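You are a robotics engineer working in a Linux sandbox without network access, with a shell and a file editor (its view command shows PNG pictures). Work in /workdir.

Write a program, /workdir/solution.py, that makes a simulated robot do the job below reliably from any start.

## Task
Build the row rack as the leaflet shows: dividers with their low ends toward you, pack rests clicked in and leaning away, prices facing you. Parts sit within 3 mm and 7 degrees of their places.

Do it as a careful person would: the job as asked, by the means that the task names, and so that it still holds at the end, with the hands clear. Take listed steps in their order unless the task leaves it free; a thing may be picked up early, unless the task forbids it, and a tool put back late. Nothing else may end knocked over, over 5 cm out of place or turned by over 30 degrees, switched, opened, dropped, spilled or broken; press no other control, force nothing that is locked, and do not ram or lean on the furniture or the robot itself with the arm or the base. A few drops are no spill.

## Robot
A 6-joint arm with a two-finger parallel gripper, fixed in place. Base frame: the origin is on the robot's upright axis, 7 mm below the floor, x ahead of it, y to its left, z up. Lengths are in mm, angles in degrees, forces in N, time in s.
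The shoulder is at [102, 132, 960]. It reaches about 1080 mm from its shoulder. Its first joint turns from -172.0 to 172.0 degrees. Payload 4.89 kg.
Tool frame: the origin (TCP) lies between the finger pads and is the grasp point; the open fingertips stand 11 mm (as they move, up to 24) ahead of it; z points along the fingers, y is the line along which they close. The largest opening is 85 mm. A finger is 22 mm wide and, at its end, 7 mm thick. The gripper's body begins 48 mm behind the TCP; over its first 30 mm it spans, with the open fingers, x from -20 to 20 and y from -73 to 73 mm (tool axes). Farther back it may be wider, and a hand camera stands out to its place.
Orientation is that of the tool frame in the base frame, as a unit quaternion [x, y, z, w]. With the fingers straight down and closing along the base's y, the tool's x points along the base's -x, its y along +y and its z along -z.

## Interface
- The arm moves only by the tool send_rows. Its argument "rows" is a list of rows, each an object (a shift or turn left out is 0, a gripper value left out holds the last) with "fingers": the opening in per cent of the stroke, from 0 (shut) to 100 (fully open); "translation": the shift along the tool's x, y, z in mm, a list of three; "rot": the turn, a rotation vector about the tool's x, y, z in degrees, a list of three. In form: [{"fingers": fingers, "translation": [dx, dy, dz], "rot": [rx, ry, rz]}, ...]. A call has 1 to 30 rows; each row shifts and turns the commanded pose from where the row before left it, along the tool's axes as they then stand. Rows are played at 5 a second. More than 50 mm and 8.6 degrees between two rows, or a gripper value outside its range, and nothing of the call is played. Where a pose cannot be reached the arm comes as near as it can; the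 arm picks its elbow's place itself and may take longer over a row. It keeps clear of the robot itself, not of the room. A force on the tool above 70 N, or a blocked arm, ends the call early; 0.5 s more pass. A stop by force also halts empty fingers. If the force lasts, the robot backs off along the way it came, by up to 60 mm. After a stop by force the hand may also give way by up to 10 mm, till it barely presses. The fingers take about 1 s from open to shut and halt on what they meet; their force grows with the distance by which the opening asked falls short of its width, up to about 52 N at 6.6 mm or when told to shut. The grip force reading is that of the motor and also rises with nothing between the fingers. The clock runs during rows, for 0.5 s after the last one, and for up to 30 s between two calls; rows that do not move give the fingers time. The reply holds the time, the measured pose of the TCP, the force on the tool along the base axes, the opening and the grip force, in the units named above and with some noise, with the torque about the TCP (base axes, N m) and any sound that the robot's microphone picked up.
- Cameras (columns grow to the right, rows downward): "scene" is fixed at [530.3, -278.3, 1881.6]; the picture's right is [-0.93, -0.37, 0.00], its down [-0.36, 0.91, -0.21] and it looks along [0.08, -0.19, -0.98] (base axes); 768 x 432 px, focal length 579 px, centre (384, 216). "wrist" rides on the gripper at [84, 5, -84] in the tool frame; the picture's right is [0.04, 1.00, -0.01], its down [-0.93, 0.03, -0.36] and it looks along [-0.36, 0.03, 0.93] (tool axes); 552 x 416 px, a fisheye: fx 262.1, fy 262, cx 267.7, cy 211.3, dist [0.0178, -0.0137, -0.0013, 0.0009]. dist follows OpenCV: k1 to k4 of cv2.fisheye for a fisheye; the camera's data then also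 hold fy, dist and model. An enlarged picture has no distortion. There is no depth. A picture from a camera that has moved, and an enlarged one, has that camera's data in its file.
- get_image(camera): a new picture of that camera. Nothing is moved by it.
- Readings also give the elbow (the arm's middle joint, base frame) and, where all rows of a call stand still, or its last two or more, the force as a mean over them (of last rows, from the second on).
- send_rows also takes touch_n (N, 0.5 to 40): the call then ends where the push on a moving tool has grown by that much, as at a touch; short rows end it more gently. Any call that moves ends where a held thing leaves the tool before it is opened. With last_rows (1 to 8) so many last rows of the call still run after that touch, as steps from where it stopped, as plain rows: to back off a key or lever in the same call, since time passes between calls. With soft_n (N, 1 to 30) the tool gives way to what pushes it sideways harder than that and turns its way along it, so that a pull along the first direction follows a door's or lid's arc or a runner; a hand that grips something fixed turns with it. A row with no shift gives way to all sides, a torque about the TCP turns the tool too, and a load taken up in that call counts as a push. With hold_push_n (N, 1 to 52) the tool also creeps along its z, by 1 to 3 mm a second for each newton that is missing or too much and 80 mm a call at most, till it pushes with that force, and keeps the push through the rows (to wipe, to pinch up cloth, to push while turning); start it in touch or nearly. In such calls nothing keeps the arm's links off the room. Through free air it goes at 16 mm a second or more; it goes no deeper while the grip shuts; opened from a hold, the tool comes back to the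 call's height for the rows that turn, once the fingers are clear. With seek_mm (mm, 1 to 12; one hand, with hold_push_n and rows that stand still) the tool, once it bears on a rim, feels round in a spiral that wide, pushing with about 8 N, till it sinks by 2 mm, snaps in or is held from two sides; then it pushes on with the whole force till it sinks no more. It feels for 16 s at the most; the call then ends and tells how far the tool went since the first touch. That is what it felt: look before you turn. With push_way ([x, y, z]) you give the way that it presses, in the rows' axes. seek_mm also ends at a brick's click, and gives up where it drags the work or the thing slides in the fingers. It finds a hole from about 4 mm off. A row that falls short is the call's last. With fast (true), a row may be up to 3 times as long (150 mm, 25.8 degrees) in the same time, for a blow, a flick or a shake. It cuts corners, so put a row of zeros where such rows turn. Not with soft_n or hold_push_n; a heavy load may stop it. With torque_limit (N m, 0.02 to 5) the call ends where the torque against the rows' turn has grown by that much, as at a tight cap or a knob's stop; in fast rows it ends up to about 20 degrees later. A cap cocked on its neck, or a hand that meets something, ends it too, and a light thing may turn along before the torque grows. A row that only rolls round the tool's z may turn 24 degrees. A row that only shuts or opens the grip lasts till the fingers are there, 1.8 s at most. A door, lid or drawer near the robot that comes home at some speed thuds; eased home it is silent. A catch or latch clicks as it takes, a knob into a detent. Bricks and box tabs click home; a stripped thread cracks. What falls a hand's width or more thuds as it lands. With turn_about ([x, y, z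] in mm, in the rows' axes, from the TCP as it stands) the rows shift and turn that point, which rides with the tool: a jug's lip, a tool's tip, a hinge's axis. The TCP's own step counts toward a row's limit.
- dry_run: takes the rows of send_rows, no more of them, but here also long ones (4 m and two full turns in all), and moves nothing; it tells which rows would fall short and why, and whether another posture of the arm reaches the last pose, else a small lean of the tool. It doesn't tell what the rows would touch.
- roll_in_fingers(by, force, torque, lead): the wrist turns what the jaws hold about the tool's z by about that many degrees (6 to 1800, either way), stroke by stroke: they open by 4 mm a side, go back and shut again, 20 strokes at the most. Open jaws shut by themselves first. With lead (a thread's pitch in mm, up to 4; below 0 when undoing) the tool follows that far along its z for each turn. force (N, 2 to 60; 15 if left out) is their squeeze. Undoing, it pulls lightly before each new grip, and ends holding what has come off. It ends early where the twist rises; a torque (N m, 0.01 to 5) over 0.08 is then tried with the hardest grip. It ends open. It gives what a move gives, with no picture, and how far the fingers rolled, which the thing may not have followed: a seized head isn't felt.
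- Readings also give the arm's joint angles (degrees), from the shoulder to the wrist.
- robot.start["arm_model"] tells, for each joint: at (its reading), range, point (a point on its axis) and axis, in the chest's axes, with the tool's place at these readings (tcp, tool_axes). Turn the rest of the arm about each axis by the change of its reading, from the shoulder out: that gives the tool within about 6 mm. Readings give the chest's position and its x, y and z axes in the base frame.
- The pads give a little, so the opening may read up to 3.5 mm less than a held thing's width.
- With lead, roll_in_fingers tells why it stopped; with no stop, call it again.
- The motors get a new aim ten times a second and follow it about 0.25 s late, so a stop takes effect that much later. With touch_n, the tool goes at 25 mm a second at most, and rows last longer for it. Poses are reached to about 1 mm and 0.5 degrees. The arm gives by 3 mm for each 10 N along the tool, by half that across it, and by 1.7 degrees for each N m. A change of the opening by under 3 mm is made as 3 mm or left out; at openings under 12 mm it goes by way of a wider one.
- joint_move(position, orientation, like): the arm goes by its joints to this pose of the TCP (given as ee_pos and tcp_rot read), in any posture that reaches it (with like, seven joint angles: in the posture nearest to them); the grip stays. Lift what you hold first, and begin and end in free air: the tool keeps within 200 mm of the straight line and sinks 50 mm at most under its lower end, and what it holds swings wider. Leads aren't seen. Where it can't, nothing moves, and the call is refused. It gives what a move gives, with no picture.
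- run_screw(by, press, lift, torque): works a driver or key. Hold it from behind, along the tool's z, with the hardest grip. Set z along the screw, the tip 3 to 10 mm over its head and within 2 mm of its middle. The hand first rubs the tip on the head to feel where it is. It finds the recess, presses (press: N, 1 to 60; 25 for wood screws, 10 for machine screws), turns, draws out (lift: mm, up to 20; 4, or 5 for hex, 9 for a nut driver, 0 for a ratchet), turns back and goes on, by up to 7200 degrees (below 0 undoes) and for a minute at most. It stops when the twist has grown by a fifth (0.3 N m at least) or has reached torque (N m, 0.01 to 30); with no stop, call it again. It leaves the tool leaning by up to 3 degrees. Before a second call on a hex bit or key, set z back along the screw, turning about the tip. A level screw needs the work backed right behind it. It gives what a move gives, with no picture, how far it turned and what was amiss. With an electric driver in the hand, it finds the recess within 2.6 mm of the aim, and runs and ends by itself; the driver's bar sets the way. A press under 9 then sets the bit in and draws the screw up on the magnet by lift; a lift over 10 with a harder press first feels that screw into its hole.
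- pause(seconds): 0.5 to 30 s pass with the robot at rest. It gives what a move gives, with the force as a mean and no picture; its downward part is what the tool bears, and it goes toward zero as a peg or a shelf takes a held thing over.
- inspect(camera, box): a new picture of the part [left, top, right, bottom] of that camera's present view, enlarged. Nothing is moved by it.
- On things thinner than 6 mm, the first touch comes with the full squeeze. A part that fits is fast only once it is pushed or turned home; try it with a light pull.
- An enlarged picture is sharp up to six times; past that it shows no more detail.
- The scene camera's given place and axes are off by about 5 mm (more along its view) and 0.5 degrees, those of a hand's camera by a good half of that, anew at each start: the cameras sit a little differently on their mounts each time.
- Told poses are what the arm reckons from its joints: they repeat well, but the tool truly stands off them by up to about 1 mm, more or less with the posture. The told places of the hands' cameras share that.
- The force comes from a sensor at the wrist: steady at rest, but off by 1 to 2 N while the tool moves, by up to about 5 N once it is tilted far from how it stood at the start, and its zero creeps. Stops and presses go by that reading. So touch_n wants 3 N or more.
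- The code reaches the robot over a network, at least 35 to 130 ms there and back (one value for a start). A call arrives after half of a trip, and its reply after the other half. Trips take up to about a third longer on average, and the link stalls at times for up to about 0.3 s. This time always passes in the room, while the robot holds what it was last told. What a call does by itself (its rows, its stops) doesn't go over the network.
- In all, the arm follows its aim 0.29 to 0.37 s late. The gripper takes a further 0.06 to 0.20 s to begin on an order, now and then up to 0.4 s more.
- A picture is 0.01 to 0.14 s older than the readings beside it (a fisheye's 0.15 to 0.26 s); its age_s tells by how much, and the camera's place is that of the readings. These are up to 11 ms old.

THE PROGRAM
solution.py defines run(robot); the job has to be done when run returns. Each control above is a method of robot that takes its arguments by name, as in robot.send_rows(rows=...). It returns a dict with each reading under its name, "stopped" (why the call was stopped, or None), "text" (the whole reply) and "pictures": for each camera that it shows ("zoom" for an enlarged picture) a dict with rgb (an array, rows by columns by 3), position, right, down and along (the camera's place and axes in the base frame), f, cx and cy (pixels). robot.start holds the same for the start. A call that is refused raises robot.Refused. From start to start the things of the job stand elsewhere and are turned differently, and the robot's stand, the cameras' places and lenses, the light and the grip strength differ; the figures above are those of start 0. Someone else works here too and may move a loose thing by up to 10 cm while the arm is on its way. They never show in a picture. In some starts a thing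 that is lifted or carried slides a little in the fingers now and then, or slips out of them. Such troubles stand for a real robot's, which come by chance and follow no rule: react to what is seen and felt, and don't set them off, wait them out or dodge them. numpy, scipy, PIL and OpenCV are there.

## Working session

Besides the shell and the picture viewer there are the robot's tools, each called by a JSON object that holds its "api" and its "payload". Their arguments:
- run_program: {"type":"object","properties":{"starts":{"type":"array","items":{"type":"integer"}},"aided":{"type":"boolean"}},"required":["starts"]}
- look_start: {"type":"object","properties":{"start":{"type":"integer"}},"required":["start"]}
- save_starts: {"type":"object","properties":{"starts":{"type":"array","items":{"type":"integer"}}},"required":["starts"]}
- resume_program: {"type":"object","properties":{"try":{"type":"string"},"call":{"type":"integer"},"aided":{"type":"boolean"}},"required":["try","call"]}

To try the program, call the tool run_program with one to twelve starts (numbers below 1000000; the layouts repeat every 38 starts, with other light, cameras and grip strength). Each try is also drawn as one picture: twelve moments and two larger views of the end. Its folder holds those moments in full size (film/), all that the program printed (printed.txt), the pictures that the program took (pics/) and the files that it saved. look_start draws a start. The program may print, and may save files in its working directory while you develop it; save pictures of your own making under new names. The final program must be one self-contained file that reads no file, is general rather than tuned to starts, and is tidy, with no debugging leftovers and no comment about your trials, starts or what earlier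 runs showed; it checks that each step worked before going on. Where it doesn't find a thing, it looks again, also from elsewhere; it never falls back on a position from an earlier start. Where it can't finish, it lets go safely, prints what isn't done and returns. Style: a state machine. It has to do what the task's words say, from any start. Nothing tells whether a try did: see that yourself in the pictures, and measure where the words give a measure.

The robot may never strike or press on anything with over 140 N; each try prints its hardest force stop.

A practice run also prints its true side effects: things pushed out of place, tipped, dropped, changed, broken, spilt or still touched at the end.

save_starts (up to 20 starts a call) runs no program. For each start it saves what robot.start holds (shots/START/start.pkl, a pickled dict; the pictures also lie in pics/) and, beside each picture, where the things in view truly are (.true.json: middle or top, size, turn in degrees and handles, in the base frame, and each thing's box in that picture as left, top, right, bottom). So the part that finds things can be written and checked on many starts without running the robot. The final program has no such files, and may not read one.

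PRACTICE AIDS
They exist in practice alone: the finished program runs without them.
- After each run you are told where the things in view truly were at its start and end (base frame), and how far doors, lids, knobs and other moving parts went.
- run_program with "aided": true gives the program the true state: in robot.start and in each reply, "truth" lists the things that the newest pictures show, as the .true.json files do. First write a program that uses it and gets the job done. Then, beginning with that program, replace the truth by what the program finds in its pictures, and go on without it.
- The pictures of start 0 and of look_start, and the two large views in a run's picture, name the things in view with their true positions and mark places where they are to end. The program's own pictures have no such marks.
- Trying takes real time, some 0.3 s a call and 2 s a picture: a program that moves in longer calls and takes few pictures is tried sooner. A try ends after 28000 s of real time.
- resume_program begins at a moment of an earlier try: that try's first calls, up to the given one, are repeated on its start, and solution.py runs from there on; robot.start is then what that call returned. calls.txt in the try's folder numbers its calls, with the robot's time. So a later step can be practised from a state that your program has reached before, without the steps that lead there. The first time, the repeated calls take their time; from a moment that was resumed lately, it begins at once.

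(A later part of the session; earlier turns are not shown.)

```bash
cd /workdir && sed -n 135,195p src/20_arm.py; sed -n 1,12p src/30_vision.py; cat src/60_survey.py src/65_find.py
```

```text
        try:
            reply = self.robot.send_rows(rows=rows, **options)
        except self.robot.Refused as refusal:
            raise Trouble(f"a move was refused ({refusal})") from refusal
        self.read(reply)
        if self.stopped or "hold_push_n" in options or "out of reach" in reply["text"]:
            self.aim, self.doubt = self.tool, 1.0
        if "left the tool" in self.stopped:
            raise Dropped("the part slipped out of the fingers")
        if "out of reach" in reply["text"] and "hold_push_n" not in options:
            raise Trouble("the arm fell short of its aim")
        if self.stopped and not options:
            raise Trouble(f"the arm was {self.stopped}")

    def rows(self, poses):
        steps = [inverse(before) @ after for before, after in zip([self.aim, *poses], poses)]
        return [{"translation": step[:3, 3].tolist(), "rot": rotvec_of(step).tolist()} for step in steps]

    def can_follow(self, poses):
        return "fall short" not in self.robot.dry_run(rows=self.rows(poses[::-1 - len(poses) // 30][::-1]))["text"]

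    def follow(self, poses, opening=None, settle=2, **options):
        """Passes through the poses, one row each, and tells whether a touch ended the move."""
        rows = self.rows(poses)
        if opening is not None:
            rows[0]["fingers"] = 100 * min(opening / STROKE, 1.0)
        rows += [STILL] * settle
        for i in range(0, len(rows), 30):
            self.send(rows[i:i + 30], **options)
            if self.stopped:
                return True
            self.aim = poses[:i + 30][-1]
        return False

    def steps(self, start, end, mm=ROW_MM):
        distance, angle = gap(start, end)
        count = int(max(distance / mm, angle / ROW_DEG)) + 1
        return [blend(start, end, (i + 1) / count) for i in range(count)]

    def line(self, T, mm=15.0, **options):
        return self.follow(self.steps(self.aim, T, mm), **options)

    def nudge(self, offset, mm=15.0, **options):
        return self.line(shift(*offset) @ self.aim, mm, **options)

    def push(self, way, newtons, **options):
        self.send([STILL] * 5, hold_push_n=newtons, push_way=(way @ self.tool[:3, :3]).tolist(), **options)

    def ease(self, free):
        """Backs off till the force is about the one read in free air."""
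        for _ in range(4):
            if np.linalg.norm(self.force - free) > 2.5:
                self.nudge(self.tool[:3, :3] @ (GIVE * ((self.force - free) @ self.tool[:3, :3])))

    def settle_aim(self):
        """In free air the tool stands where it is commanded, so its readings correct a doubtful aim."""
        self.aim = blend(self.aim, self.tool, self.doubt)
        self.doubt /= 1 + self.doubt

    def grip(self, opening):
        self.send([{"fingers": 100 * min(opening / STROKE, 1.0)}])


# --------------------------------------------------------------------------- pictures

BINS = 8          # edge directions that the coarse search tells apart
BORDER = 120      # cells of padding round an evidence map
GRADES = 500      # whole numbers to a unit of tone, in the blurred copies that are kept of a picture
UNSEEN = 0.3      # evidence granted to an edge that no picture shows


def camera_pose(picture):
    axes = np.column_stack([picture["right"], picture["down"], picture["along"]])


# --------------------------------------------------------------------------- the base, the board and the cameras

LEVEL = (6, 6, 3, 0.05, 0.05, 2)   # freedom of a thing that lies flat
WRIST_PLAY, SCENE_PLAY = (3, 3, 5, 0.4, 0.4, 0.4), (5, 5, 10, 0.5, 0.5, 0.5)
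OPEN_PADS = Shape([[(across * x, side * (STROKE / 2 + y), z) for across in (-1, 1) for y in (0, 6.75)
                    for x, z in ((9.25, 10), (10.75, 1.25), (10.75, -26.5))] for side in (-1, 1)], spacing=2.0)


def onto_level(view, uv, height):
    rays = view.rays(uv)
    return view.eye + rays * ((height - view.eye[2]) / rays[..., 2:])


def spot_base(view, builder):
    """The pose of the base, a white oblong with slots, in a scene picture, as if its scale were 1; or None."""
    shape = base_shape(1.0)
    length, width = np.ptp(shape.corners, axis=0)[:2]
    grey = cv2.morphologyEx(view.rgb.min(axis=2), cv2.MORPH_CLOSE, np.ones((5, 5)))
    grey = cv2.morphologyEx(grey, cv2.MORPH_OPEN, cv2.getStructuringElement(cv2.MORPH_ELLIPSE, (15, 15)))
    guesses = []
    for level in range(70, 250, 15):
        for contour in cv2.findContours(np.uint8(grey > level), cv2.RETR_LIST, cv2.CHAIN_APPROX_SIMPLE)[0]:
            if not 2000 < cv2.contourArea(contour) < 40000:
                continue
            flat = np.float32((onto_level(view, contour[:, 0], view.eye[2] - 1000) - view.eye)[:, :2])
            centre, sides, angle = cv2.minAreaRect(flat)
            oblong = abs(min(sides) / max(sides) * length / width - 1) < 0.15
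            if oblong and cv2.contourArea(flat) > 0.85 * sides[0] * sides[1]:
                T = shift(*view.eye + np.array([*centre, -1000]) * length / max(sides))
                T = T @ turn(Z * (angle if sides[0] > sides[1] else angle + 90))
                guesses.append(T if T[:3, 1] @ (T[:3, 3] - builder) > 0 else T @ turn(Z * 180))
    fits = [refine([view], shape, T, (30, 30, 30, 0.1, 0.1, 3), (6, 4, 3, 2), white=True) for T in guesses]
    scores = [support([view], shape, T, white=True) for T in fits]
    return fits[np.argmax(scores)] if fits and max(scores) > 0.45 else None


def sight_base(view, shape, near, radius):
    """The base's edge points (at scale 1) and their pixels, from a fit to this view alone; None without a match."""
    guesses = [shift(*farther * (near[:3, 3] - view.eye)) @ near @ turn(Z * yaw)
               for farther in np.linspace(-1, 1, 21) * radius / 350 for yaw in (-1.5, 0, 1.5)]
    fits = [refine([view], shape, T, (9, 9, 9, 2, 2, 2), (6, 4, 3, 2, 1.5, 1, 0.7), white=True)
            for _, T in search([view], shape, brightness, guesses, disc(radius, 2.5), 2.5, keep=5, count=180)]
    scores = [support([view], shape, T, white=True) for T in fits]
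    if max(scores) < 0.73:
        return None
    chosen, _, uv, _ = outline_in(view, shape, fits[np.argmax(scores)], ())
    return view, shape.points[chosen] / shape.scale, uv


def sight_pads(view):
    """The edge points of the open fingers' pads and their pixels in a wrist picture; None without a match."""
    tool, view.in_front, view.spheres = view.in_front[0].T, [], np.zeros((0, 3))
    fits = [refine([view], OPEN_PADS, tool @ shift(*off), (3, 3, 3, 0.01, 0.01, 0.01), (3, 2, 1.5, 1, 0.7, 0.5))
            for off in grid((-4, 0, 4), [0], range(-9, 10, 3))]
    scores = [support([view], OPEN_PADS, T, slack=0.3) for T in fits]
    if max(scores) < 0.68:
        return None
    chosen, _, uv, _ = outline_in(view, OPEN_PADS, fits[np.argmax(scores)], ())
    return view, apply(tool, OPEN_PADS.points[chosen]), uv


def calibrate(eyes, sightings, pads, base):
    """Fits the base's pose and scale together with the way both cameras sit."""
    wrist, scene = eyes.mounts["wrist"], eyes.mounts["scene"]
    base, sigma = levelled(base), np.array((50, 50, 50, 2, 2, 5, 0.04, *WRIST_PLAY, *SCENE_PLAY))

    def misses(x):
        rows = [x / sigma]
        placed = [(view, apply(base @ twist(x), points * (1 + x[6])), uv) for view, points, uv in filter(None, sightings)]
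        for view, points, uv in (*placed, *filter(None, pads)):
            camera = view.told @ twist(x[7:13] if view.mount is wrist else x[13:])
            rows.append(0.4 * (view.project(points, camera) - uv).ravel() / view.magnification(points.mean(axis=0)))
        return np.concatenate(rows)

    best = least_squares(misses, np.zeros(len(sigma)), x_scale=sigma).x
    if misses(best).std() > 0.25:
        raise Trouble("the pictures of the base do not agree")
    wrist[:], scene[:] = best[7:13], best[13:]
    return base @ twist(best), 1 + best[6]


def place_board(world, views):
    """Finds the board round about the base, which need not lie square or flat on it."""
    board = world.board
    guesses = [board.T @ shift(z=z) @ turn(Z * yaw) for z in (0, -4, -8, -12, -16) for yaw in range(-6, 7)]
    fits = [refine(views, board.shape, T, LEVEL, (4, 3, 2, 1.5, 1), [world.base])
            for _, T in search(views, board.shape, anything, guesses, disc(24, 3), 3, [world.base], 2, 180)]
    board.T = max(fits, key=lambda T: support(views, board.shape, T, [world.base]))


def from_above(world, point, distance, yaw, lean=0):
    """A tool pose with the wrist camera about that far from a point, on the builder's side of the fingers."""
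    return pose(world.board.T[:3, :3], point) @ turn(Z * yaw) @ frame(-Y, -Z) @ turn(-Y * lean) @ shift(z=85 - distance)


def survey(mover, eyes, first_yaw):
    """Finds the base and the board, and calibrates the cameras on the base."""
    base = spot_base(eyes.whole_scene(), mover.kinematics.origin)
    if base is None:
        raise Trouble("the base is not to be seen")
    world = mover.world = World(base, 1.0)
    views = [eyes.zoom("scene", world.base.corners)]
    sightings, pads = [sight_base(views[0], world.base.shape, base, 10)], []
    for yaw, lean, distance in ((0, 18, 320), (80, 0, 280), (-10, 36, 260), (-90, 18, 280)):
        doubt = 20 if any(sightings[1:]) else 55
        mover.look_at(world.base.middle, distance, like=from_above(world, world.base.middle, distance, first_yaw + yaw, lean))
        views.append(eyes.zoom("wrist", world.base.corners, doubt))
        sightings = [sighting or sight_base(view, world.base.shape, world.base.T, doubt)
                     for sighting, view in itertools.zip_longest(sightings, views)]
        pads.append(sight_pads(eyes.zoom("wrist", apply(mover.arm.tool, OPEN_PADS.corners), 6)))
        world = mover.world = World(*calibrate(eyes, sightings, pads, world.base.T))
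    if not sightings[0] or sightings.count(None) > 1:
        raise Trouble("too few pictures show the base")
    white = apply(world.base.T, grid(range(-140, 141, 7), range(-35, 51, 7), [0]))
    for tint in eyes.tints.values():
        rgb = np.vstack([view.colours(white[view.shows(white)]) for view in views if view.tint is tint])
        rgb = rgb[rgb.max(axis=1) <= max(245, np.percentile(rgb.max(axis=1), 30))]
        tint *= np.median(rgb / rgb.mean(axis=1, keepdims=True).clip(1), axis=0)
    place_board(world, views)
    return world, views


# --------------------------------------------------------------------------- finding the leaflet and the parts

SEEN, SURE = 0.5, 0.68   # shares of its edges that show where a part may be, and where it surely is
BASELINE = 35.0          # between pictures that are compared for heights
COARSE, FINE = (5, 4, 3, 2, 1.5, 1), (2, 2, 1.5, 1)

Match = collections.namedtuple("Match", "score T views", defaults=(0.0, None, ()))
Relief = collections.namedtuple("Relief", "view points")


def scene_tiles(mover, eyes):
    """Sharp pictures of the whole table from the scene camera, with the arm out of the way."""
    mover.park()
    return [eyes.zoom("scene", apply(mover.world.board.T, block(x, y, 540, 320, [TABLE_TOP])))
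            for x in (-200, 340) for y in (-250, 70)]


def relief_round(mover, eyes, spot):
    """A wide wrist picture round a spot, with the points in space that two more from a little aside bring out."""
    here, triple = mover.arm.aim, [eyes.zoom("wrist", spot + disc(300, 100))]
    for aside in BASELINE * mover.world.board.T[:3, :2].T:
        goals = np.array([shift(*aside) @ here, shift(*-aside) @ here])
        mover.travel(goals[np.argsort(-mover.kinematics.solve(goals)[1])])
        triple.append(eyes.zoom("wrist", spot + disc(300, 100)))
    return Relief(triple[0], triangulate(mover.world, *triple))


def overviews(mover, eyes, yaw):
    """Reliefs that together show all of the table more than once."""
    world, reliefs = mover.world, []
    for row, y in enumerate((-300, -130, 40)):
        for x in range(-300, 501, 200)[::(-1) ** row]:
            spot = world.on_board(x, y, MAT_TOP)[:3, 3]
            with contextlib.suppress(Stuck):
                mover.look_at(spot, 330, like=from_above(world, spot, 330, yaw))
                reliefs.append(relief_round(mover, eyes, spot))
    if len(reliefs) < 9:
        raise Stuck("too little of the table can be looked at")
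    return reliefs


def place_leaflet(world, views):
    """Finds the leaflet: the stretch of paper that leans somewhere behind the board."""
    stand, along = world.on_board(*LEAFLET_FOOT) @ turn(X * LEAFLET_SLOPE), np.arange(-500, 500, 2)
    strip = apply(stand, grid(along, range(25, 45, 4), [0]))
    paper = np.cumsum(resemblance(views, paperiness, strip).reshape(len(along), -1).mean(axis=1) - 0.45)
    right = np.argmax(paper - np.minimum.accumulate(paper))
    left, right = along[np.argmin(paper[:right + 1])], along[right]
    size, T = (right - left) / LEAFLET_SIZE[0], stand @ shift((left + right) / 2)
    if not 0.75 < size < 1.3:
        raise Trouble("the leaflet is not to be seen")
    cameras = [view.camera for view in views]
    x = fit(views, leaflet_shape(LEAFLET_SIZE[0], size), lambda v: (T @ twist(v) @ np.diag([*[1 + v[6]] * 3, 1]), cameras),
            (10, 10, 10, 0.3, 0.3, 0.3, 0.03), (20, 16, 12, 9, 6, 4, 3), white=True)
    world.leaflet = Thing(leaflet_shape(LEAFLET_SIZE[0], size * (1 + x[6])), T @ twist(x))


def read_leaflet(world, views):
    """The colours of the fences that the leaflet draws, from left to right."""
    sheet, colours = world.leaflet, []
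    to_paper = -34 * sheet.T[:3, 1]
    for spots in DRAWN_FENCES:
        patches = [apply(sheet.T, sheet.shape.scale * (grid(range(-11, 12), range(-8, 9), [0]) + at)) for at in spots]
        tones = [chroma(view.colours(patch)).mean() - chroma(view.colours(patch + to_paper)).mean()
                 for view in views for patch in patches if view.shows(np.vstack([patch, patch + to_paper])).all()]
        colours.append(complex(np.median(np.real(tones or 0)), np.median(np.imag(tones or 0))))
    if min(map(abs, colours)) < 0.03 or min(abs(np.angle(a / b)) for a, b in itertools.combinations(colours, 2)) < 0.5:
        raise Trouble("the colours on the leaflet can't be told apart")
    return colours


def best_of(matches):
    return max(matches, key=lambda match: match.score, default=Match())


def best_match(views, world, part, guesses):
    """How well the pictures bear out the best of some guesses at a part's pose, and that pose made exact."""
    shape, others = part.shape, world.things(part)
    inner = 0.8 * shape.points[::4] + 0.2 * shape.points.mean(axis=0)

    def match(T, reaches):
        near = clearest(views, apply(T, shape.middle), 7)
        T = refine(near, shape, T, (5, 5, 5, 8, 8, 8), reaches, others)
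        overlaps = any(other.shape.distance(apply(inverse(other.T) @ T, inner)).clip(0).mean() < 4
                       for other in others if other in world.parts)
        coloured = ramp(resemblance(near, part.likeness, apply(T, inner), others).mean(), 0, 0.35)
        if part.kind.name != "fence":   # in the shade, grey takes on the colour of what is near
            coloured = max(coloured, 0.88)
        in_sight = ramp(max(view.shows(apply(T, inner) + Z, others).mean() for view in near), 0.25, 0.55)
        return Match(support(near, shape, T, others) * coloured * in_sight * (not overlaps), T, near)

    best = best_of(match(T, reaches) for T in guesses for reaches in (COARSE, FINE))
    for _ in range(2):
        if 0.3 < best.score < 0.88:   # the fit may have caught an edge next to the right one
            steps = np.vstack([np.eye(3), -np.eye(3)]) * 2.5
            best = best_of([best, *(match(best.T @ shift(*step), FINE) for step in steps)])
    return best


def standing_guesses(views, world, part, spots, yaws):
    """The likeliest upright poses of a plate round about some spots of the board."""
    poses = [world.on_board(0, 0, MAT_TOP + 1.5) @ turn(Z * yaw) for yaw in yaws]
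    offsets = world.scale * spots @ world.board.T[:3, :3].T
    views = clearest(views, poses[0][:3, 3] + offsets.mean(axis=0), 10)
    return [T for _, T in search(views, part.shape, part.likeness, poses, offsets, 2, world.things(part), 4)]


def likely_spots(views, world, part, points, count):
    """The middles of those clusters of raised points that are coloured most like a part."""
    points = points[np.unique(np.round(points / 4), axis=0, return_index=True)[1]]
    weights, spots = 0.05 + resemblance(views, part.likeness, points, world.things(part)), []
    near = KDTree(points).query_ball_point(points, part.shape.radius)
    while len(spots) < count and weights.any():
        cluster = max(near, key=lambda members: weights[members].sum())
        spots.append(np.average(points[cluster], axis=0, weights=weights[cluster]))
        weights[cluster] = 0
    return spots


def lying_guesses(views, world, part, spots, rises):
    """The likeliest poses of a part that lies about some spots, on the ground there or raised off it."""
    offsets = (world.ground(spots) + np.outer(rises, Z)[:, None]).reshape(-1, 3)
    lying = [turn(Z * yaw) @ T for yaw in range(0, 360, 8) for T in part.kind.lying]
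    hits = [hit for some in np.array_split(offsets, len(offsets) // 12000 + 1)
            for hit in search(views, part.shape, part.likeness, lying, some, 3, world.things(part), 8)]
    return [T for _, T in sorted(hits, key=lambda hit: -hit[0])[:8]]


def whiteness(views, world, part, heights):
    """How much whiter than coloured a band across a fence shows on its front and on its back, over all pictures."""
    sums = np.zeros(2)
    for view in views:
        facing = unit(part.middle - view.eye) @ part.T[:3, 1]
        band = apply(part.T, world.scale * grid(range(-30, 31, 4), [-np.sign(facing) * PLATE / 2], heights))
        coloured = ramp(np.abs(chroma(view.colours(band[view.shows(band, world.things(part))]))), 0.17, 0.3)
        sums[int(facing < 0)] += ramp(abs(facing), 0.15, 0.35) * np.sum(1 - 2 * coloured) / len(band)
    return sums


def turn_by_price(views, world, part):
    """Settles which way round and up a fence is: its white label sits high on its front, its top corners are round."""
    flips = [shift(*part.shape.middle) @ turn(axis * 180) @ shift(*-part.shape.middle) for axis in (Z, Y)]
    low, middle, high = (whiteness(views, world, part, range(*band)) for band in ((8, 12), (18, 27, 2), (33, 37)))
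    upright, upended = (support(views, part.shape, T, world.things(part), slack=0.4) for T in (part.T, part.T @ flips[1]))
    evidence = part.price_seen + np.array([middle[0] - middle[1], np.sum(high - low) + 15 * (upright - upended)])
    for flip in itertools.compress(flips, evidence < 0):
        part.T = part.T @ flip
    part.price_seen = np.abs(evidence)
    if part.price_seen.min() < 0.7 and not part.kind.lies(part.T):
        raise Trouble("it can't be seen where the fence has its price")


def take_stock(views, world, raised):
    """Looks for each part where such parts are laid out; those that aren't seen there keep no pose."""
    def adopt(part, guesses):
        match = best_match(views, world, part, guesses)
        part.T = match.T if match.score > SEEN else None

    rests, dividers, fences = (list(same) for _, same in itertools.groupby(world.parts, lambda part: part.kind))
    for part, at in zip(dividers, DIVIDER_HOLDERS):
        in_slot = [world.on_board(*at, HOLDER_FLOOR) @ turn(Z * yaw) @ turn(X * lean)
                   for yaw in (-90, 90) for lean in (-4, 0, 4)]
        spots = grid(range(-30, 31, 2), range(-24, 25, 2), [0]) + (*at, 0)
        adopt(part, in_slot + standing_guesses(views, world, part, spots, [*range(-111, -68, 3), *range(69, 112, 3)]))
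    for part in fences:
        adopt(part, standing_guesses(views, world, part, grid(range(-170, 171, 2), range(-190, -100, 2), [0]),
                                     range(-24, 25, 3)))
    spots = likely_spots(views, world, rests[0], unexplained(world, raised), 6)
    found = [best_match(views, world, rests[0], lying_guesses(clearest(views, spot, 5), world, rests[0],
                                                              spot + disc(30, 3), (-4, 0, 4, 9, 14))) for spot in spots]
    for part in rests:
        adopt(part, [match.T for match in found if match.score > SEEN])
```

```bash
cd /workdir && cat src/66_clutter.py src/67_track.py src/70_plan.py
```

```text
def neighbours(points, among, radius):
    return KDTree(among).query_ball_point(points, radius, return_length=True)


def triangulate(world, first, *others):
    """Points over the table, at the heights at which a picture's detail agrees with pictures from a little apart."""
    def blur(image, sigma):
        return cv2.GaussianBlur(image, (0, 0), sigma)

    heights = world.on_board(0, 0, TABLE_TOP)[2, 3] + np.arange(-12, 180, 3)
    detail, *beside = (blur(view.tone, 1.0) - blur(view.tone, 3.0) for view in (first, *others))
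    square, size = np.float32(first.centre + block(0, 0, 100, 100, [0])[:, :2]), tuple(first.size.tolist())
    best, least, rival, below = np.full((4, *size[::-1]), np.inf, np.float32)
    recent = collections.deque()
    for height in heights:
        cost = 0
        for view, image in zip(others, beside):
            warp = cv2.getPerspectiveTransform(np.float32(view.project(onto_level(first, square, height))), square)
            cost += cv2.transform(np.square(cv2.warpPerspective(image, warp, size) - detail), np.ones((1, 3)))
        cost = blur(cost, 2)
        recent.append(cost)
        if len(recent) > 6:   # the best height's rival is the best of those that are six steps or more off it
            below = np.minimum(below, recent.popleft())
        rival = np.where(cost < least, below, np.where(height - best > 17, np.minimum(rival, cost), rival))
        best[cost < least], least = height, np.minimum(least, cost)
    sure = (least < 0.4 * blur(dot(detail, detail), 2)) & (rival > 2.2 * least + 0.008)
    slope = cv2.morphologyEx(blur(first.tone, 1.0), cv2.MORPH_GRADIENT, np.ones((3, 3))).sum(axis=2)
    sure &= slope > 0.7 * cv2.dilate(slope, np.ones((17, 17)))   # only the edge itself that made the match
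    points = onto_level(first, np.argwhere(sure)[:, ::-1], best[sure, None])
    return points[first.shows(points) & (neighbours(points, points, 7) > 9)]


def unexplained(world, points):
    """The points that stand proud of all known things."""
    return points[Terrain(world.board.T, TABLE_TOP * world.scale, world.things()).above(points, BODY_LEVEL) > 7]


def clutter_in(world, reliefs):
    """Points on unknown things: those that reliefs agree on, or that only few show against the bare table, or near by."""
    reliefs = [Relief(view, unexplained(world, points)) for view, points in reliefs]
    points = np.vstack([some for _, some in reliefs])
    agreeing = sum(neighbours(points, some, 9) > 2 for _, some in reliefs)
    showing = sum(view.shows(points) for view, _ in reliefs)
    bare = np.concatenate([view.shows(5 * some - 4 * view.eye, world.things()) for view, some in reliefs])
    real = (agreeing > 1 + (showing > 6)) | (bare & (showing < 3))
    for _ in range(3):
        real = neighbours(points, points[real], 18) > 0
    return points[real]


# --------------------------------------------------------------------------- keeping track of things

def views_of(mover, eyes, points, distance, margin, count, **wishes):
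    """Wrist pictures of some points from several sides."""
    views = []
    for _ in range(count):
        mover.look_at((points.min(axis=0) + points.max(axis=0)) / 2, distance, views, **wishes)
        views.append(eyes.zoom("wrist", points, margin))
    return views


def track_host(views, mover, host, radius):
    """Updates the pose of the base or the board, and of what is fitted; tells whether it was seen within a radius."""
    world, white = mover.world, host is mover.world.base
    others = world.things(host) + ([Thing(mover.load.shape, mover.arm.tool @ mover.load.T)] if mover.load else [])
    turned = [host.T @ turn(Z * yaw) for yaw in 1.5 * np.arange(-(radius // 6), radius // 6 + 1)]
    guesses = search(views, host.shape, anything, turned, disc(radius, 2.5), 2.5, others, 2, 180)
    fits = [refine(views, host.shape, T, (3, 3, 0.05, 0.02, 0.02, 1), (3, 2, 1.5, 1, 0.7), others, white)
            for T in (host.T, *(T for _, T in guesses))]
    scores = [support(views, host.shape, T, others, white) for T in fits]
    if max(scores) < 0.45:
        return False
    world.move(host, fits[np.argmax(scores)])
    return True


def find_hosts(mover, eyes):
    """Finds the board and the base anew after one of them has been moved."""
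    world = mover.world
    views = views_of(mover, eyes, world.base.corners, 360, 120, 3)
    if not (track_host(views, mover, world.board, 120) and track_host(views, mover, world.base, 120)):
        raise Trouble("the base is no longer to be seen")


def nearby_guesses(views, world, part, T):
    """The likeliest poses of a part near one, or near its look-alike that is turned over."""
    middle, guesses = apply(T, part.shape.middle), [T]
    offsets = np.vstack([disc(16, 2) + Z * rise for rise in (-6, -3, 0, 3, 6)])
    for start in (T, T @ part.kind.turned_over):
        poses = [shift(*middle) @ turn(rotvec) @ shift(*-middle) @ start
                 for rotvec in grid((-8, 0, 8), (-8, 0, 8), range(-12, 13, 4))]
        guesses += [T for _, T in search(views, part.shape, part.likeness, poses, offsets, 2, world.things(part), 3)]
    return guesses


def look_closely(mover, eyes, part, guess):
    """Matches a part to pictures from near by, about where it is guessed to be."""
    facing = None if part.kind.name == "pack rest" else guess[:3, 1]
    views = views_of(mover, eyes, apply(guess, part.shape.corners), 200, 35, 3, facing=facing, but=part)
    return best_match(views, mover.world, part, nearby_guesses(views, mover.world, part, guess))


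def tumbled_guesses(views, world, part, spot):
    """The likeliest poses of a part that stands or leans near a spot, in any way."""
    poses = [pose(rotation) @ shift(*-part.shape.middle) for rotation in Rotation.random(3000, 1).as_matrix()]
    poses += [turn(Z * yaw) @ shift(*-part.shape.middle) for yaw in range(0, 360, 8)]
    spots = np.vstack([spot + disc(30, 5) + Z * rise for rise in range(-24, 9, 8)])
    return [T for _, T in search(clearest(views, spot, 3), part.shape, part.likeness, poses, spots, 5,
                                 world.things(part), 12, 36)]


def candidates(world, part, reliefs, area):
    """The likeliest poses of a lost part in wide pictures of an area."""
    views, chosen = [relief.view for relief in reliefs], []
    raised = unexplained(world, np.vstack([relief.points for relief in reliefs]))
    guesses = [[T] for T in lying_guesses(views, world, part, area, [0])]
    guesses += [tumbled_guesses(views, world, part, spot) for spot in likely_spots(views, world, part, raised, 3)]
    for match in sorted((best_match(views, world, part, some) for some in guesses), key=lambda match: -match.score):
        if match.score > 0.7 * SEEN and all(max(gap(match.T, T)) > 10 for T in chosen):
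            chosen.append(match.T)
    return chosen[:3]


def candidates_near(mover, eyes, part, spot):
    spot, reliefs = mover.world.ground(spot[None])[0], []
    for _ in range(3):
        mover.look_at(spot, 300, [relief.view for relief in reliefs])
        reliefs.append(relief_round(mover, eyes, spot))
    return candidates(mover.world, part, reliefs, spot + disc(170, 3))


def candidates_anywhere(mover, eyes, part):
    table = apply(mover.world.board.T, grid(*(np.arange(low, high, 3) for low, high in zip(*TABLE)), [0]))
    return candidates(mover.world, part, overviews(mover, eyes, 5 * part.tries), table)


# --------------------------------------------------------------------------- planning how a part gets home
# A part that can't be set in with the grip that lifts it is put down on the way and taken anew: one hop each time.

HOVER = 40.0      # how far off a grip or a place the hand stops to look
HOP_COST = 70.0
LEANS = (0, -7, 7, -14, 14)   # a loose plate squares itself up to fingers that lean this much

Hop = collections.namedtuple("Hop", "cost tool grip place", defaults=(np.inf, None, None, None))


class Place:
    """A pose for a part on the base or the board, sunk some depth into a hole."""

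    def __init__(self, host, at, orientation, depth):
        scale = host.shape.scale
        self.host, self.local, self.depth = host, shift(*scale * np.array(at)) @ orientation, scale * depth

    @property
    def T(self):
        return self.host.T @ self.local

    @property
    def up(self):
        return self.host.T[:3, 2]


def kit_parts(world, arm, colours):
    """The parts, with the places where each may sit, in the order of the leaflet's steps."""
    def homes(holes, yaw):
        return [Place(world.base, (*at, -SLOT_DEPTH), turn(Z * yaw), SLOT_DEPTH) for at in holes]

    rest, divider, fence = (kind(world.scale, arm) for kind in (rest_kind, divider_kind, fence_kind))
    sockets, slots = homes(SOCKETS, 0), homes(DIVIDER_SLOTS, 90)
    return [*(Part(rest, blackness, sockets) for _ in sockets), *(Part(divider, greyness, slots) for _ in slots),
            *(Part(fence, hue_likeness(colour), [home]) for colour, home in zip(colours, homes(FENCE_SLOTS, 0)))]


def stopovers(world, kind):
    """Groups of places to put a part down on its way; from each group it can go on to an earlier one."""
    board, flips = world.board, [np.eye(4), turn(Z * 180)]
    if kind.name == "pack rest":
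        groups = [[Place(board, (*at, HOLDER_TOP - SLOT_DEPTH), flip, SLOT_DEPTH) for at in REST_HOLDERS for flip in flips],
                  [Place(world.base, (*at, -SLOT_DEPTH), flips[1], SLOT_DEPTH) for at in SOCKETS]]
    else:
        slots = [(at, flip @ turn(Z * 90)) for at in DIVIDER_HOLDERS for flip in flips]
        slots += [(at, flip) for at in FENCE_HOLDERS for flip in flips if kind.name == "fence"]
        half = kind.shape.corners[:, 0].max()
        ends = [shift(-7, 0, half) @ turn(-Y * 90)] if kind.name == "divider" else [
            shift(-side * kind.shape.middle[2], 0, half) @ turn(Y * side * 90) for side in (-1, 1)]
        groups = [[Place(board, (*at, HOLDER_FLOOR), along @ stance, 12.3) for at, along in slots for stance in stances]
                  for stances in ([np.eye(4)], ends)]
    spots = sorted(grid(range(-150, 251, 100), (-240, -300), [TABLE_TOP]).tolist(), key=lambda at: abs(at[0] - 100))
    return groups + [[Place(board, at, turn(Z * yaw) @ lying, 0) for yaw in range(0, 360, 30) for lying in kind.lying]
                     for at in spots]


def way_out(tools):
    """The direction nearest to straight up in which open fingers leave a part."""
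    closing = tools[..., :3, 1]
    return unit(Z - closing * closing[..., 2:])


def leaned(angle):
    """Leans the hand toward one of its fingers, about their tips."""
    return shift(z=17 - 0.3 * abs(angle)) @ turn(X * angle) @ shift(z=-17)


def grip_costs(arm, terrain, kind, T, wanted, lean=0):
    """How awkward each of the wanted grips is on a part at pose T; infinite where the hand can't get there."""
    costs = np.full(len(kind.grips), np.inf)
    tools = T @ kind.grips @ leaned(lean)
    wanted = wanted & (tools[:, 2, 2] < 0.05) & (np.abs(tools[:, 2, 1]) < np.where(kind.by_edges, 0.14, 0.8))
    for width in np.unique(kind.widths[wanted]):
        chosen = np.flatnonzero(wanted & (kind.widths == width))
        hand, cost = arm.hand(width, width + CLEARANCE), np.zeros(len(costs))
        for distance in (0, HOVER / 2, HOVER + 20):
            poses = tools[chosen]
            poses[:, :3, 3] += distance * way_out(poses)
            q, spare = arm.kinematics.solve(poses)
            good = (spare > 0) & terrain.clears_links(arm.kinematics.spheres(q))
            chosen, poses, spare = chosen[good], poses[good], spare[good]
            room = terrain.room(poses, hand)
            own = arm.hand(width + CLEARANCE).shape.distance(apply(inverse(poses) @ T, kind.probes))
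            cost[chosen] = np.maximum(cost[chosen], 50 * ramp(room, 9, 0) ** 2 + 30 * ramp(spare, 6, 0))
            chosen = chosen[(room >= 0) & (own.min(axis=1, initial=9) > 1)]
        costs[chosen] = cost[chosen] + 0.15 * angle_between(tools[chosen, :3, 2], -Z)
    costs += 600 * np.abs(tools[:, 2, 1]) * kind.by_edges
    for off in (inverse(bad) @ tools for bad in arm.bad_poses):
        costs += 40 * ramp(np.linalg.norm(off[:, :3, 3], axis=1) + 0.5 * angle_between(off[:, :3, 2], Z), 30, 0)
    return costs


def vacant(terrain, shape, place):
    """Whether nothing but its host is where a part would be at a place."""
    points = apply(place.T, shape.points)
    proud = apply(place.local, shape.points)[:, 2]
    proud = proud - proud.min() - place.depth
    return terrain.above(points[proud > -0.5], 2 if place.depth else len(MARGINS) - 1).min() > -2.5


def ways_home(arm, world, part, takes):
    """For each grip, what its cheapest way home costs and where that leads first; takes tells which grips matter."""
    kind, terrain = part.kind, world.terrain(but=part)
    others = [apply(other.T, other.kind.bulk) for other in world.things(part) if other in world.parts]
    homes = [home for home in part.homes
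             if all(kind.shape.distance(apply(inverse(home.T), points)).min() > 1 for points in others)]
    homes.sort(key=lambda home: gap(home.T, arm.tool if part.T is None else part.T)[0])
    onward, targets = np.full(len(takes), np.inf), np.full(len(takes), None)
    for stage, group in enumerate([homes, *stopovers(world, kind)]):
        if np.min(takes + onward) < (min(stage, 3) + 0.3) * 1.3 * HOP_COST:
            break
        known = onward.copy()
        for rank, place in enumerate(group):
            if stage == 0 or vacant(terrain, kind.shape, place):
                wanted = np.isfinite(takes) | np.isfinite(known) | (place.depth > 0)
                here = grip_costs(arm, terrain, kind, place.T, wanted)
                here = here + kind.costs + (HOP_COST + np.min(here + known) if stage else 5 * rank)
                targets[here < onward], onward = place, np.minimum(here, onward)
    return onward, targets


def plan_hop(arm, world, part):
    """How awkward it is to take a part, with which tool pose and grip, and where to; no place if there is no way."""
    kind, terrain = part.kind, world.terrain(but=part)
    takes = np.array([grip_costs(arm, terrain, kind, part.T, (kind.widths < 2 * PLATE) | (lean == 0), lean) + 8 * abs(lean)
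                      for lean in LEANS])
    if np.isinf(takes).all():
        return Hop()
    onward, targets = ways_home(arm, world, part, takes.min(axis=0))
    lean, grip = np.unravel_index(np.argmin(takes + onward), takes.shape)
    if np.isinf(takes[lean, grip] + onward[grip]):
        return Hop()
    return Hop(takes[lean, grip], part.T @ kind.grips[grip] @ leaned(LEANS[lean]), grip, targets[grip])
```

```bash
cd /workdir && cat src/80_handle.py src/85_room.py
```

```text
# --------------------------------------------------------------------------- taking a part and putting it down

SEATED = 5.5   # a part is in its hole once the hand is this near to where that would have it
PROBES = np.array([(0, 0), (0, -0.9), (0, 0.9), (0.9, 0), (-0.9, 0), (0, 0)])   # aims to try after meeting the rim


def still_there(view, world, part):
    """Whether a picture shows a part where it was measured."""
    others = world.things(part)
    T = refine([view], part.shape, part.T, (1, 1, 1, 1, 1, 1), (2, 1.5, 1), others)
    return support([view], part.shape, T, others) > 0.58 and gap(T, part.T)[0] < 4


def squared_up(held, grip):
    """A part's pose in the tool frame once the closing fingers have centred it and laid it against the pads."""
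    off = held @ grip
    return shift(off[0, 3], 0, off[2, 3]) @ turn(Y * rotvec_of(off)[1]) @ inverse(grip)


def close_on(arm, kind, tool, grip):
    """From the hover over a part: goes down to it by feel and grips it."""
    out, width, flat, free = way_out(tool), kind.widths[grip], kind.by_edges[grip], arm.force
    reach = (tip_ahead(arm.opening) - tip_ahead(width)) * (tool[:3, 2] @ out)   # the tips sink as they close
    if arm.line(shift(*-out * (reach + 3) * flat) @ tool, 4, touch_n=6):
        arm.ease(free)
        arm.nudge(out * (reach - (2 if flat else 0.4)))
        if (arm.tool[:3, 3] - tool[:3, 3]) @ out > (2.5 if flat else 4):
            raise Trouble("the fingers met something on the way to the part")
    arm.grip(max(width - 12, 0))
    if abs(arm.opening - width) > np.clip(0.17 * width, 1.5, 3.5):
        raise Trouble("the fingers did not close on the part")


def take(mover, part, tool, grip):
    """From the hover over a part: grips it and lifts it."""
    arm = mover.arm
    close_on(arm, part.kind, tool, grip)
    mover.load = Thing(part.shape, squared_up(inverse(arm.tool) @ part.T, part.kind.grips[grip]))
    part.T = None
    if arm.nudge(18 * Z, touch_n=15):
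        part.T, mover.load = arm.tool @ mover.load.T, None
        raise Trouble("the part is stuck")


def fit_load(view, mover, guesses, slide, swivel):
    """The best of some guesses at the held part's pose in the hand, made exact within the play that the pads leave."""
    tool, shape, closing = mover.arm.tool, mover.load.shape, np.abs(mover.load.T[1, :3])
    sigma = (*(0.2 + slide * (1 - closing)), *(0.2 + swivel * closing))
    fits = [refine([view], shape, tool @ held, sigma, (2, 1.5, 1, 0.7)) for held in guesses]
    return best_of(Match(support([view], shape, T, slack=0.5), inverse(tool) @ T) for T in fits)


def measure_load(view, mover, part):
    """Finds the held part's pose in the hand, in a picture from the present pose."""
    tool, load = mover.arm.tool, mover.load
    poses = [tool @ turn(Y * angle) @ load.T for angle in range(-15, 16, 3)]
    hits = search([view], load.shape, part.likeness, poses, disc(24, 1.5) @ tool[:3, [0, 2, 1]].T, 1.5, keep=4)
    return fit_load(view, mover, [load.T, *(inverse(tool) @ T for _, T in hits)], 3, 3)


def show_load(mover, eyes, part):
    """Holds the part's side up to the scene camera and measures how it sits in the fingers."""
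    arm, world, eye = mover.arm, mover.world, eyes.scene_camera[:3, 3]
    poses = np.array([world.on_board(x, -230, z) @ turn(Z * yaw) @ frame(X, -Z) @ turn(X * lean) @ shift(z=-30)
                      for x in (-100, 50, 200) for z in (60, 100, 150) for yaw in range(0, 360, 15) for lean in (-50, 50)])
    poses = poses[mover.airy(poses, arm.hand(arm.opening), world.terrain())]
    q, spare = arm.kinematics.solve(poses)
    sight = unit(eye - poses[:, :3, 3])
    links = np.linalg.norm(np.cross(arm.kinematics.spheres(q) - eye, sight[:, None]), axis=2).min(axis=1)
    cost = np.abs(q - arm.joints).max(axis=1) + 60 * ramp(spare, 8, 0) + 0.5 * poses[:, 2, 3]
    cost += 600 * ramp(np.abs(dot(sight, poses[:, :3, 1])), 0.8, 0.5) + 600 * ramp(links, 140, 60)
    mover.travel(poses[np.argsort(cost)[:6]])
    corners = apply(arm.tool @ mover.load.T, part.shape.corners)
    from_afar = measure_load(eyes.zoom("scene", corners, 25), mover, part)
    if from_afar.score < 0.4:
        raise Trouble("it can't be seen how the part sits in the fingers")
    guesses = [shift(x) @ from_afar.T for x in (0, -1.5, 1.5)]   # the scene camera's own place is not exact
    mover.load.T = fit_load(eyes.zoom("wrist", corners, 25), mover, guesses, 1.5, 0).T


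def bring_over(mover, eyes, part, place):
    """Carries the part over a place and checks from there where the hole is and how the part sits in the fingers."""
    arm, load = mover.arm, mover.load
    mover.travel([shift(*place.up * (place.depth + 25)) @ place.T @ inverse(load.T)])
    if place.depth:
        view = eyes.zoom("wrist", apply(place.T, part.shape.corners), 50)
        if not track_host([view], mover, place.host, 12):
            find_hosts(mover, eyes)
            raise Trouble("the place has been moved")
    if part.kind.name == "pack rest":
        held = measure_load(eyes.zoom("wrist", apply(arm.tool @ load.T, part.shape.corners), 15), mover, part)
        if held.score > SEEN and max(gap(held.T, load.T)) > 3:
            show_load(mover, eyes, part)
            mover.travel([shift(*place.up * (place.depth + 25)) @ place.T @ inverse(load.T)])


def lower(mover, place):
    """Lowers the part onto its place, feeling for the hole if it meets the rim; tells whether it got there."""
    arm, seated = mover.arm, place.T @ inverse(mover.load.T)

    def height():
        return (arm.tool[:3, 3] - seated[:3, 3]) @ place.up

    arm.line(shift(*place.up * (place.depth + 22)) @ seated)
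    if not place.depth:
        arm.line(shift(*-6 * place.up) @ seated, 2.5, touch_n=4)
        return height() < 15
    for aside in PROBES @ place.host.T[:3, :2].T:
        if not arm.line(shift(*aside + place.up * (place.depth + 4)) @ seated, 4, settle=0, touch_n=8):
            arm.line(shift(*aside - 6 * place.up) @ seated, 2.5, touch_n=6)
        if abs(height() - place.depth - 0.5) > 2:
            break
    if SEATED < height() < place.depth + 2.5:
        arm.push(-place.up, 9, seek_mm=3)
    return -SEATED < height() < SEATED


def click_in(arm, place, free):
    """Presses a pack rest till it snaps in; tells whether it did, by the sound or else by a light pull."""
    for newtons in (20, 30, 40, 50):
        if "snap" not in arm.heard:
            arm.push(-place.up, newtons)
    arm.ease(free)
    if "snap" in arm.heard or arm.nudge(5 * place.up, 0.7, touch_n=5):
        return True
    arm.nudge(-7 * place.up, 2, touch_n=6)
    return False


def let_go(mover, part):
    """Opens the fingers and draws them clear of the part."""
    arm = mover.arm
    if mover.load:
        part.T, mover.load = arm.tool @ mover.load.T, None
    arm.grip(arm.opening + CLEARANCE)
    arm.nudge(HOVER * way_out(arm.tool), 10)
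    arm.settle_aim()


def set_aside(mover, part, attitude):
    """Puts the held part down on a free spot of the table, with the tool tilted as in a given pose."""
    arm, world, terrain = mover.arm, mover.world, mover.world.terrain()
    spots = [world.on_board(x, -260, TABLE_TOP)[:3, 3] for x in (100, 0, 200, -100, 300)]
    spots.sort(key=lambda spot: terrain.above(spot + disc(70, 5)).min() < -3)
    mover.travel([shift(*spot + 110 * Z) @ turn(Z * yaw) @ pose(attitude[:3, :3])
                  for spot in spots for yaw in (0, -45, 45, -90, 90)])
    arm.nudge(-110 * Z, 4, touch_n=4)
    let_go(mover, part)


# --------------------------------------------------------------------------- making room to take a part

AWKWARD = 42.0          # a take that costs more than this is worth a drag
DRAG_STEP = (5, 5, 6)   # mm along the board's axes, and degrees
DRAG_OPENING = 16.0
SLIDE_BACK = 40.0       # how far the base makes way for a part that has fallen in front of it


def top_of(kind, T):
    """Where fingertips that come down over a part's centre meet it."""
    points, centre = apply(T, kind.bulk), apply(T, kind.centre)
    return np.array([*centre[:2], points[np.hypot(*(points - centre)[:, :2].T) < 18, 2].max()])


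def can_press(arm, terrain, tools):
    """At which tool poses the arm and the nearly shut hand have room."""
    q, spare = arm.kinematics.solve(tools)
    good, hand = (spare > 1) & terrain.clears_links(arm.kinematics.spheres(q)), arm.hand(DRAG_OPENING)
    for points, level in ((hand.finger_points, 1), (hand.body_points, BODY_LEVEL)):
        good[good] = terrain.above(apply(tools[good], points), level).min(axis=1) > 1
    return good


def upsets(terrain, kind, T):
    """Whether a part that has been slid to pose T tips over or drops there."""
    return np.any(np.greater(gap(terrain.settled(kind, T), T), (4, 6)))


def drags(arm, world, part):
    """Where pressing fingertips can slide a lying part, the nearest first: the effort, the part's pose, the tool's track.

    A track ends soon after the part tips over or drops off a ledge, since it has to be measured anew there."""
    kind, terrain = part.kind, world.terrain(but=part)
    pivot = pose(world.board.T[:3, :3], top_of(kind, part.T))
    tools = np.array([pivot @ turn(Z * yaw) @ frame(X, -Z) @ turn(Y * tilt)
                      @ shift(np.sign(tilt) * PAD / 2, 0, -tip_ahead(DRAG_OPENING))
                      for tilt in (0, -30, 30, -55, 55) for yaw in range(0, 360, 30)])
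    tools = tools[can_press(arm, terrain, tools) & can_press(arm, terrain, shift(z=HOVER + 20) @ tools)]
    queue, seen = [(0, (0, 0, 0), part.T, tools[:10, None], None)], {(0, 0, 0)}
    while queue and len(seen) < 9000:
        effort, cell, T, tracks, end = heapq.heappop(queue)
        if any(cell):
            yield effort, T, tracks[0, :end]
        caught = np.sum(terrain.above(apply(T, kind.bulk), 1) < -LEDGE)
        for axis, sign in itertools.product(range(3), (-1, 1)):
            step = sign * DRAG_STEP[axis] * np.eye(3)[axis]
            after, about = tuple(np.add(cell, step)), pivot @ shift(*cell[:2])
            motion = about @ (turn(step) if axis == 2 else shift(*step)) @ inverse(about)
            if after in seen or np.sum(terrain.above(apply(motion @ T, kind.bulk), 1) < -LEDGE) > caught:
                continue
            seen.add(after)
            lying, upset = terrain.settled(kind, motion @ T), upsets(terrain, kind, motion @ T)
            rise = top_of(kind, lying)[2] - top_of(kind, T)[2]
            tools = shift(z=rise) @ motion @ tracks[:, -1]
            longer = np.concatenate([tracks, tools[:, None]], axis=1)[can_press(arm, terrain, tools)]
            if len(longer) and kind.lies(lying):
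                more = (2 if axis == 2 else 1) + 8 * upset + 3 * max(rise, 0)
                heapq.heappush(queue, (effort + more, after, lying, longer, end or (len(longer[0]) + 1 if upset else None)))


def plan_drag(arm, world, part, to_beat):
    """The tool's track that brings a part to where it is the least awkward to take, if that beats a given cost."""
    terrain, best = world.terrain(but=part), None
    onward = ways_home(arm, world, part, np.full(len(part.kind.grips), 1e6))[0]
    for effort, T, track in drags(arm, world, part):
        if 0.5 * effort > to_beat:
            break
        cost = 0.5 * effort + grip_costs(arm, terrain, part.kind, T, np.isfinite(onward)).min()
        if cost < to_beat and not any(upsets(terrain, part.kind, shift(*off) @ T) for off in disc(6, 6)):
            to_beat, best = cost, track
    return best


def drag(mover, track):
    """Sets the fingertips down on a part and slides it along, pressing all the way."""
    arm = mover.arm
    mover.travel([shift(z=HOVER) @ track[0]], DRAG_OPENING)
    touched = arm.line(shift(z=-8) @ track[0], 4, touch_n=4)
    if touched:
        level = [arm.aim @ inverse(track[0]) @ shift(z=track[0][2, 3] - T[2, 3]) @ T for T in track]
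        poses = [level[0]] * 4 + [blend(a, b, share) for a, b in zip(level, level[1:]) for share in (0.5, 1)]
        arm.follow(poses, hold_push_n=7, push_way=(-Z @ arm.aim[:3, :3]).tolist())
    arm.nudge(HOVER * Z, 10)
    arm.settle_aim()
    if not touched:
        raise Trouble("the fingertips did not meet the part")


def hemmed_in(world, part):
    """Whether a part lies between the base and the fences' holder, with room behind the base to slide it back."""
    x, y, _ = apply(inverse(world.base.T), part.middle) / world.scale
    behind = apply(world.base.T, world.scale * grid(range(-162, 163, 3), range(72, 64 + int(SLIDE_BACK), 3), [-12]))
    return abs(x) < 190 and -140 < y < -50 and world.terrain().above(behind, 2).min() > 0


def slide_base(mover, handle, goal):
    """Slides the base to a pose by one of its pack rests."""
    arm, world, kind = mover.arm, mover.world, handle.kind
    motion, tools = goal @ inverse(world.base.T), handle.T @ kind.grips
    in_reach = arm.kinematics.solve(shift(z=HOVER) @ motion @ tools)[1] > 1
    costs = grip_costs(arm, world.terrain(but=handle), kind, handle.T, in_reach) + kind.costs
    if np.isinf(costs).all():
        raise Trouble("there is no way to take hold of the base")
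    grip = np.argmin(costs)
    mover.travel([shift(*HOVER * way_out(tools[grip])) @ tools[grip]], kind.widths[grip] + CLEARANCE)
    try:
        close_on(arm, kind, tools[grip], grip)
        end, free, arm.heard = motion @ arm.aim, arm.force, ""
        if arm.line(end, 3, touch_n=20):
            arm.ease(free)
        world.move(world.base, shift(*(arm.aim - end)[:2, 3]) @ goal)
    finally:
        let_go(mover, handle)
    if "pop" in arm.heard:
        handle.home, handle.clicked = None, False
```

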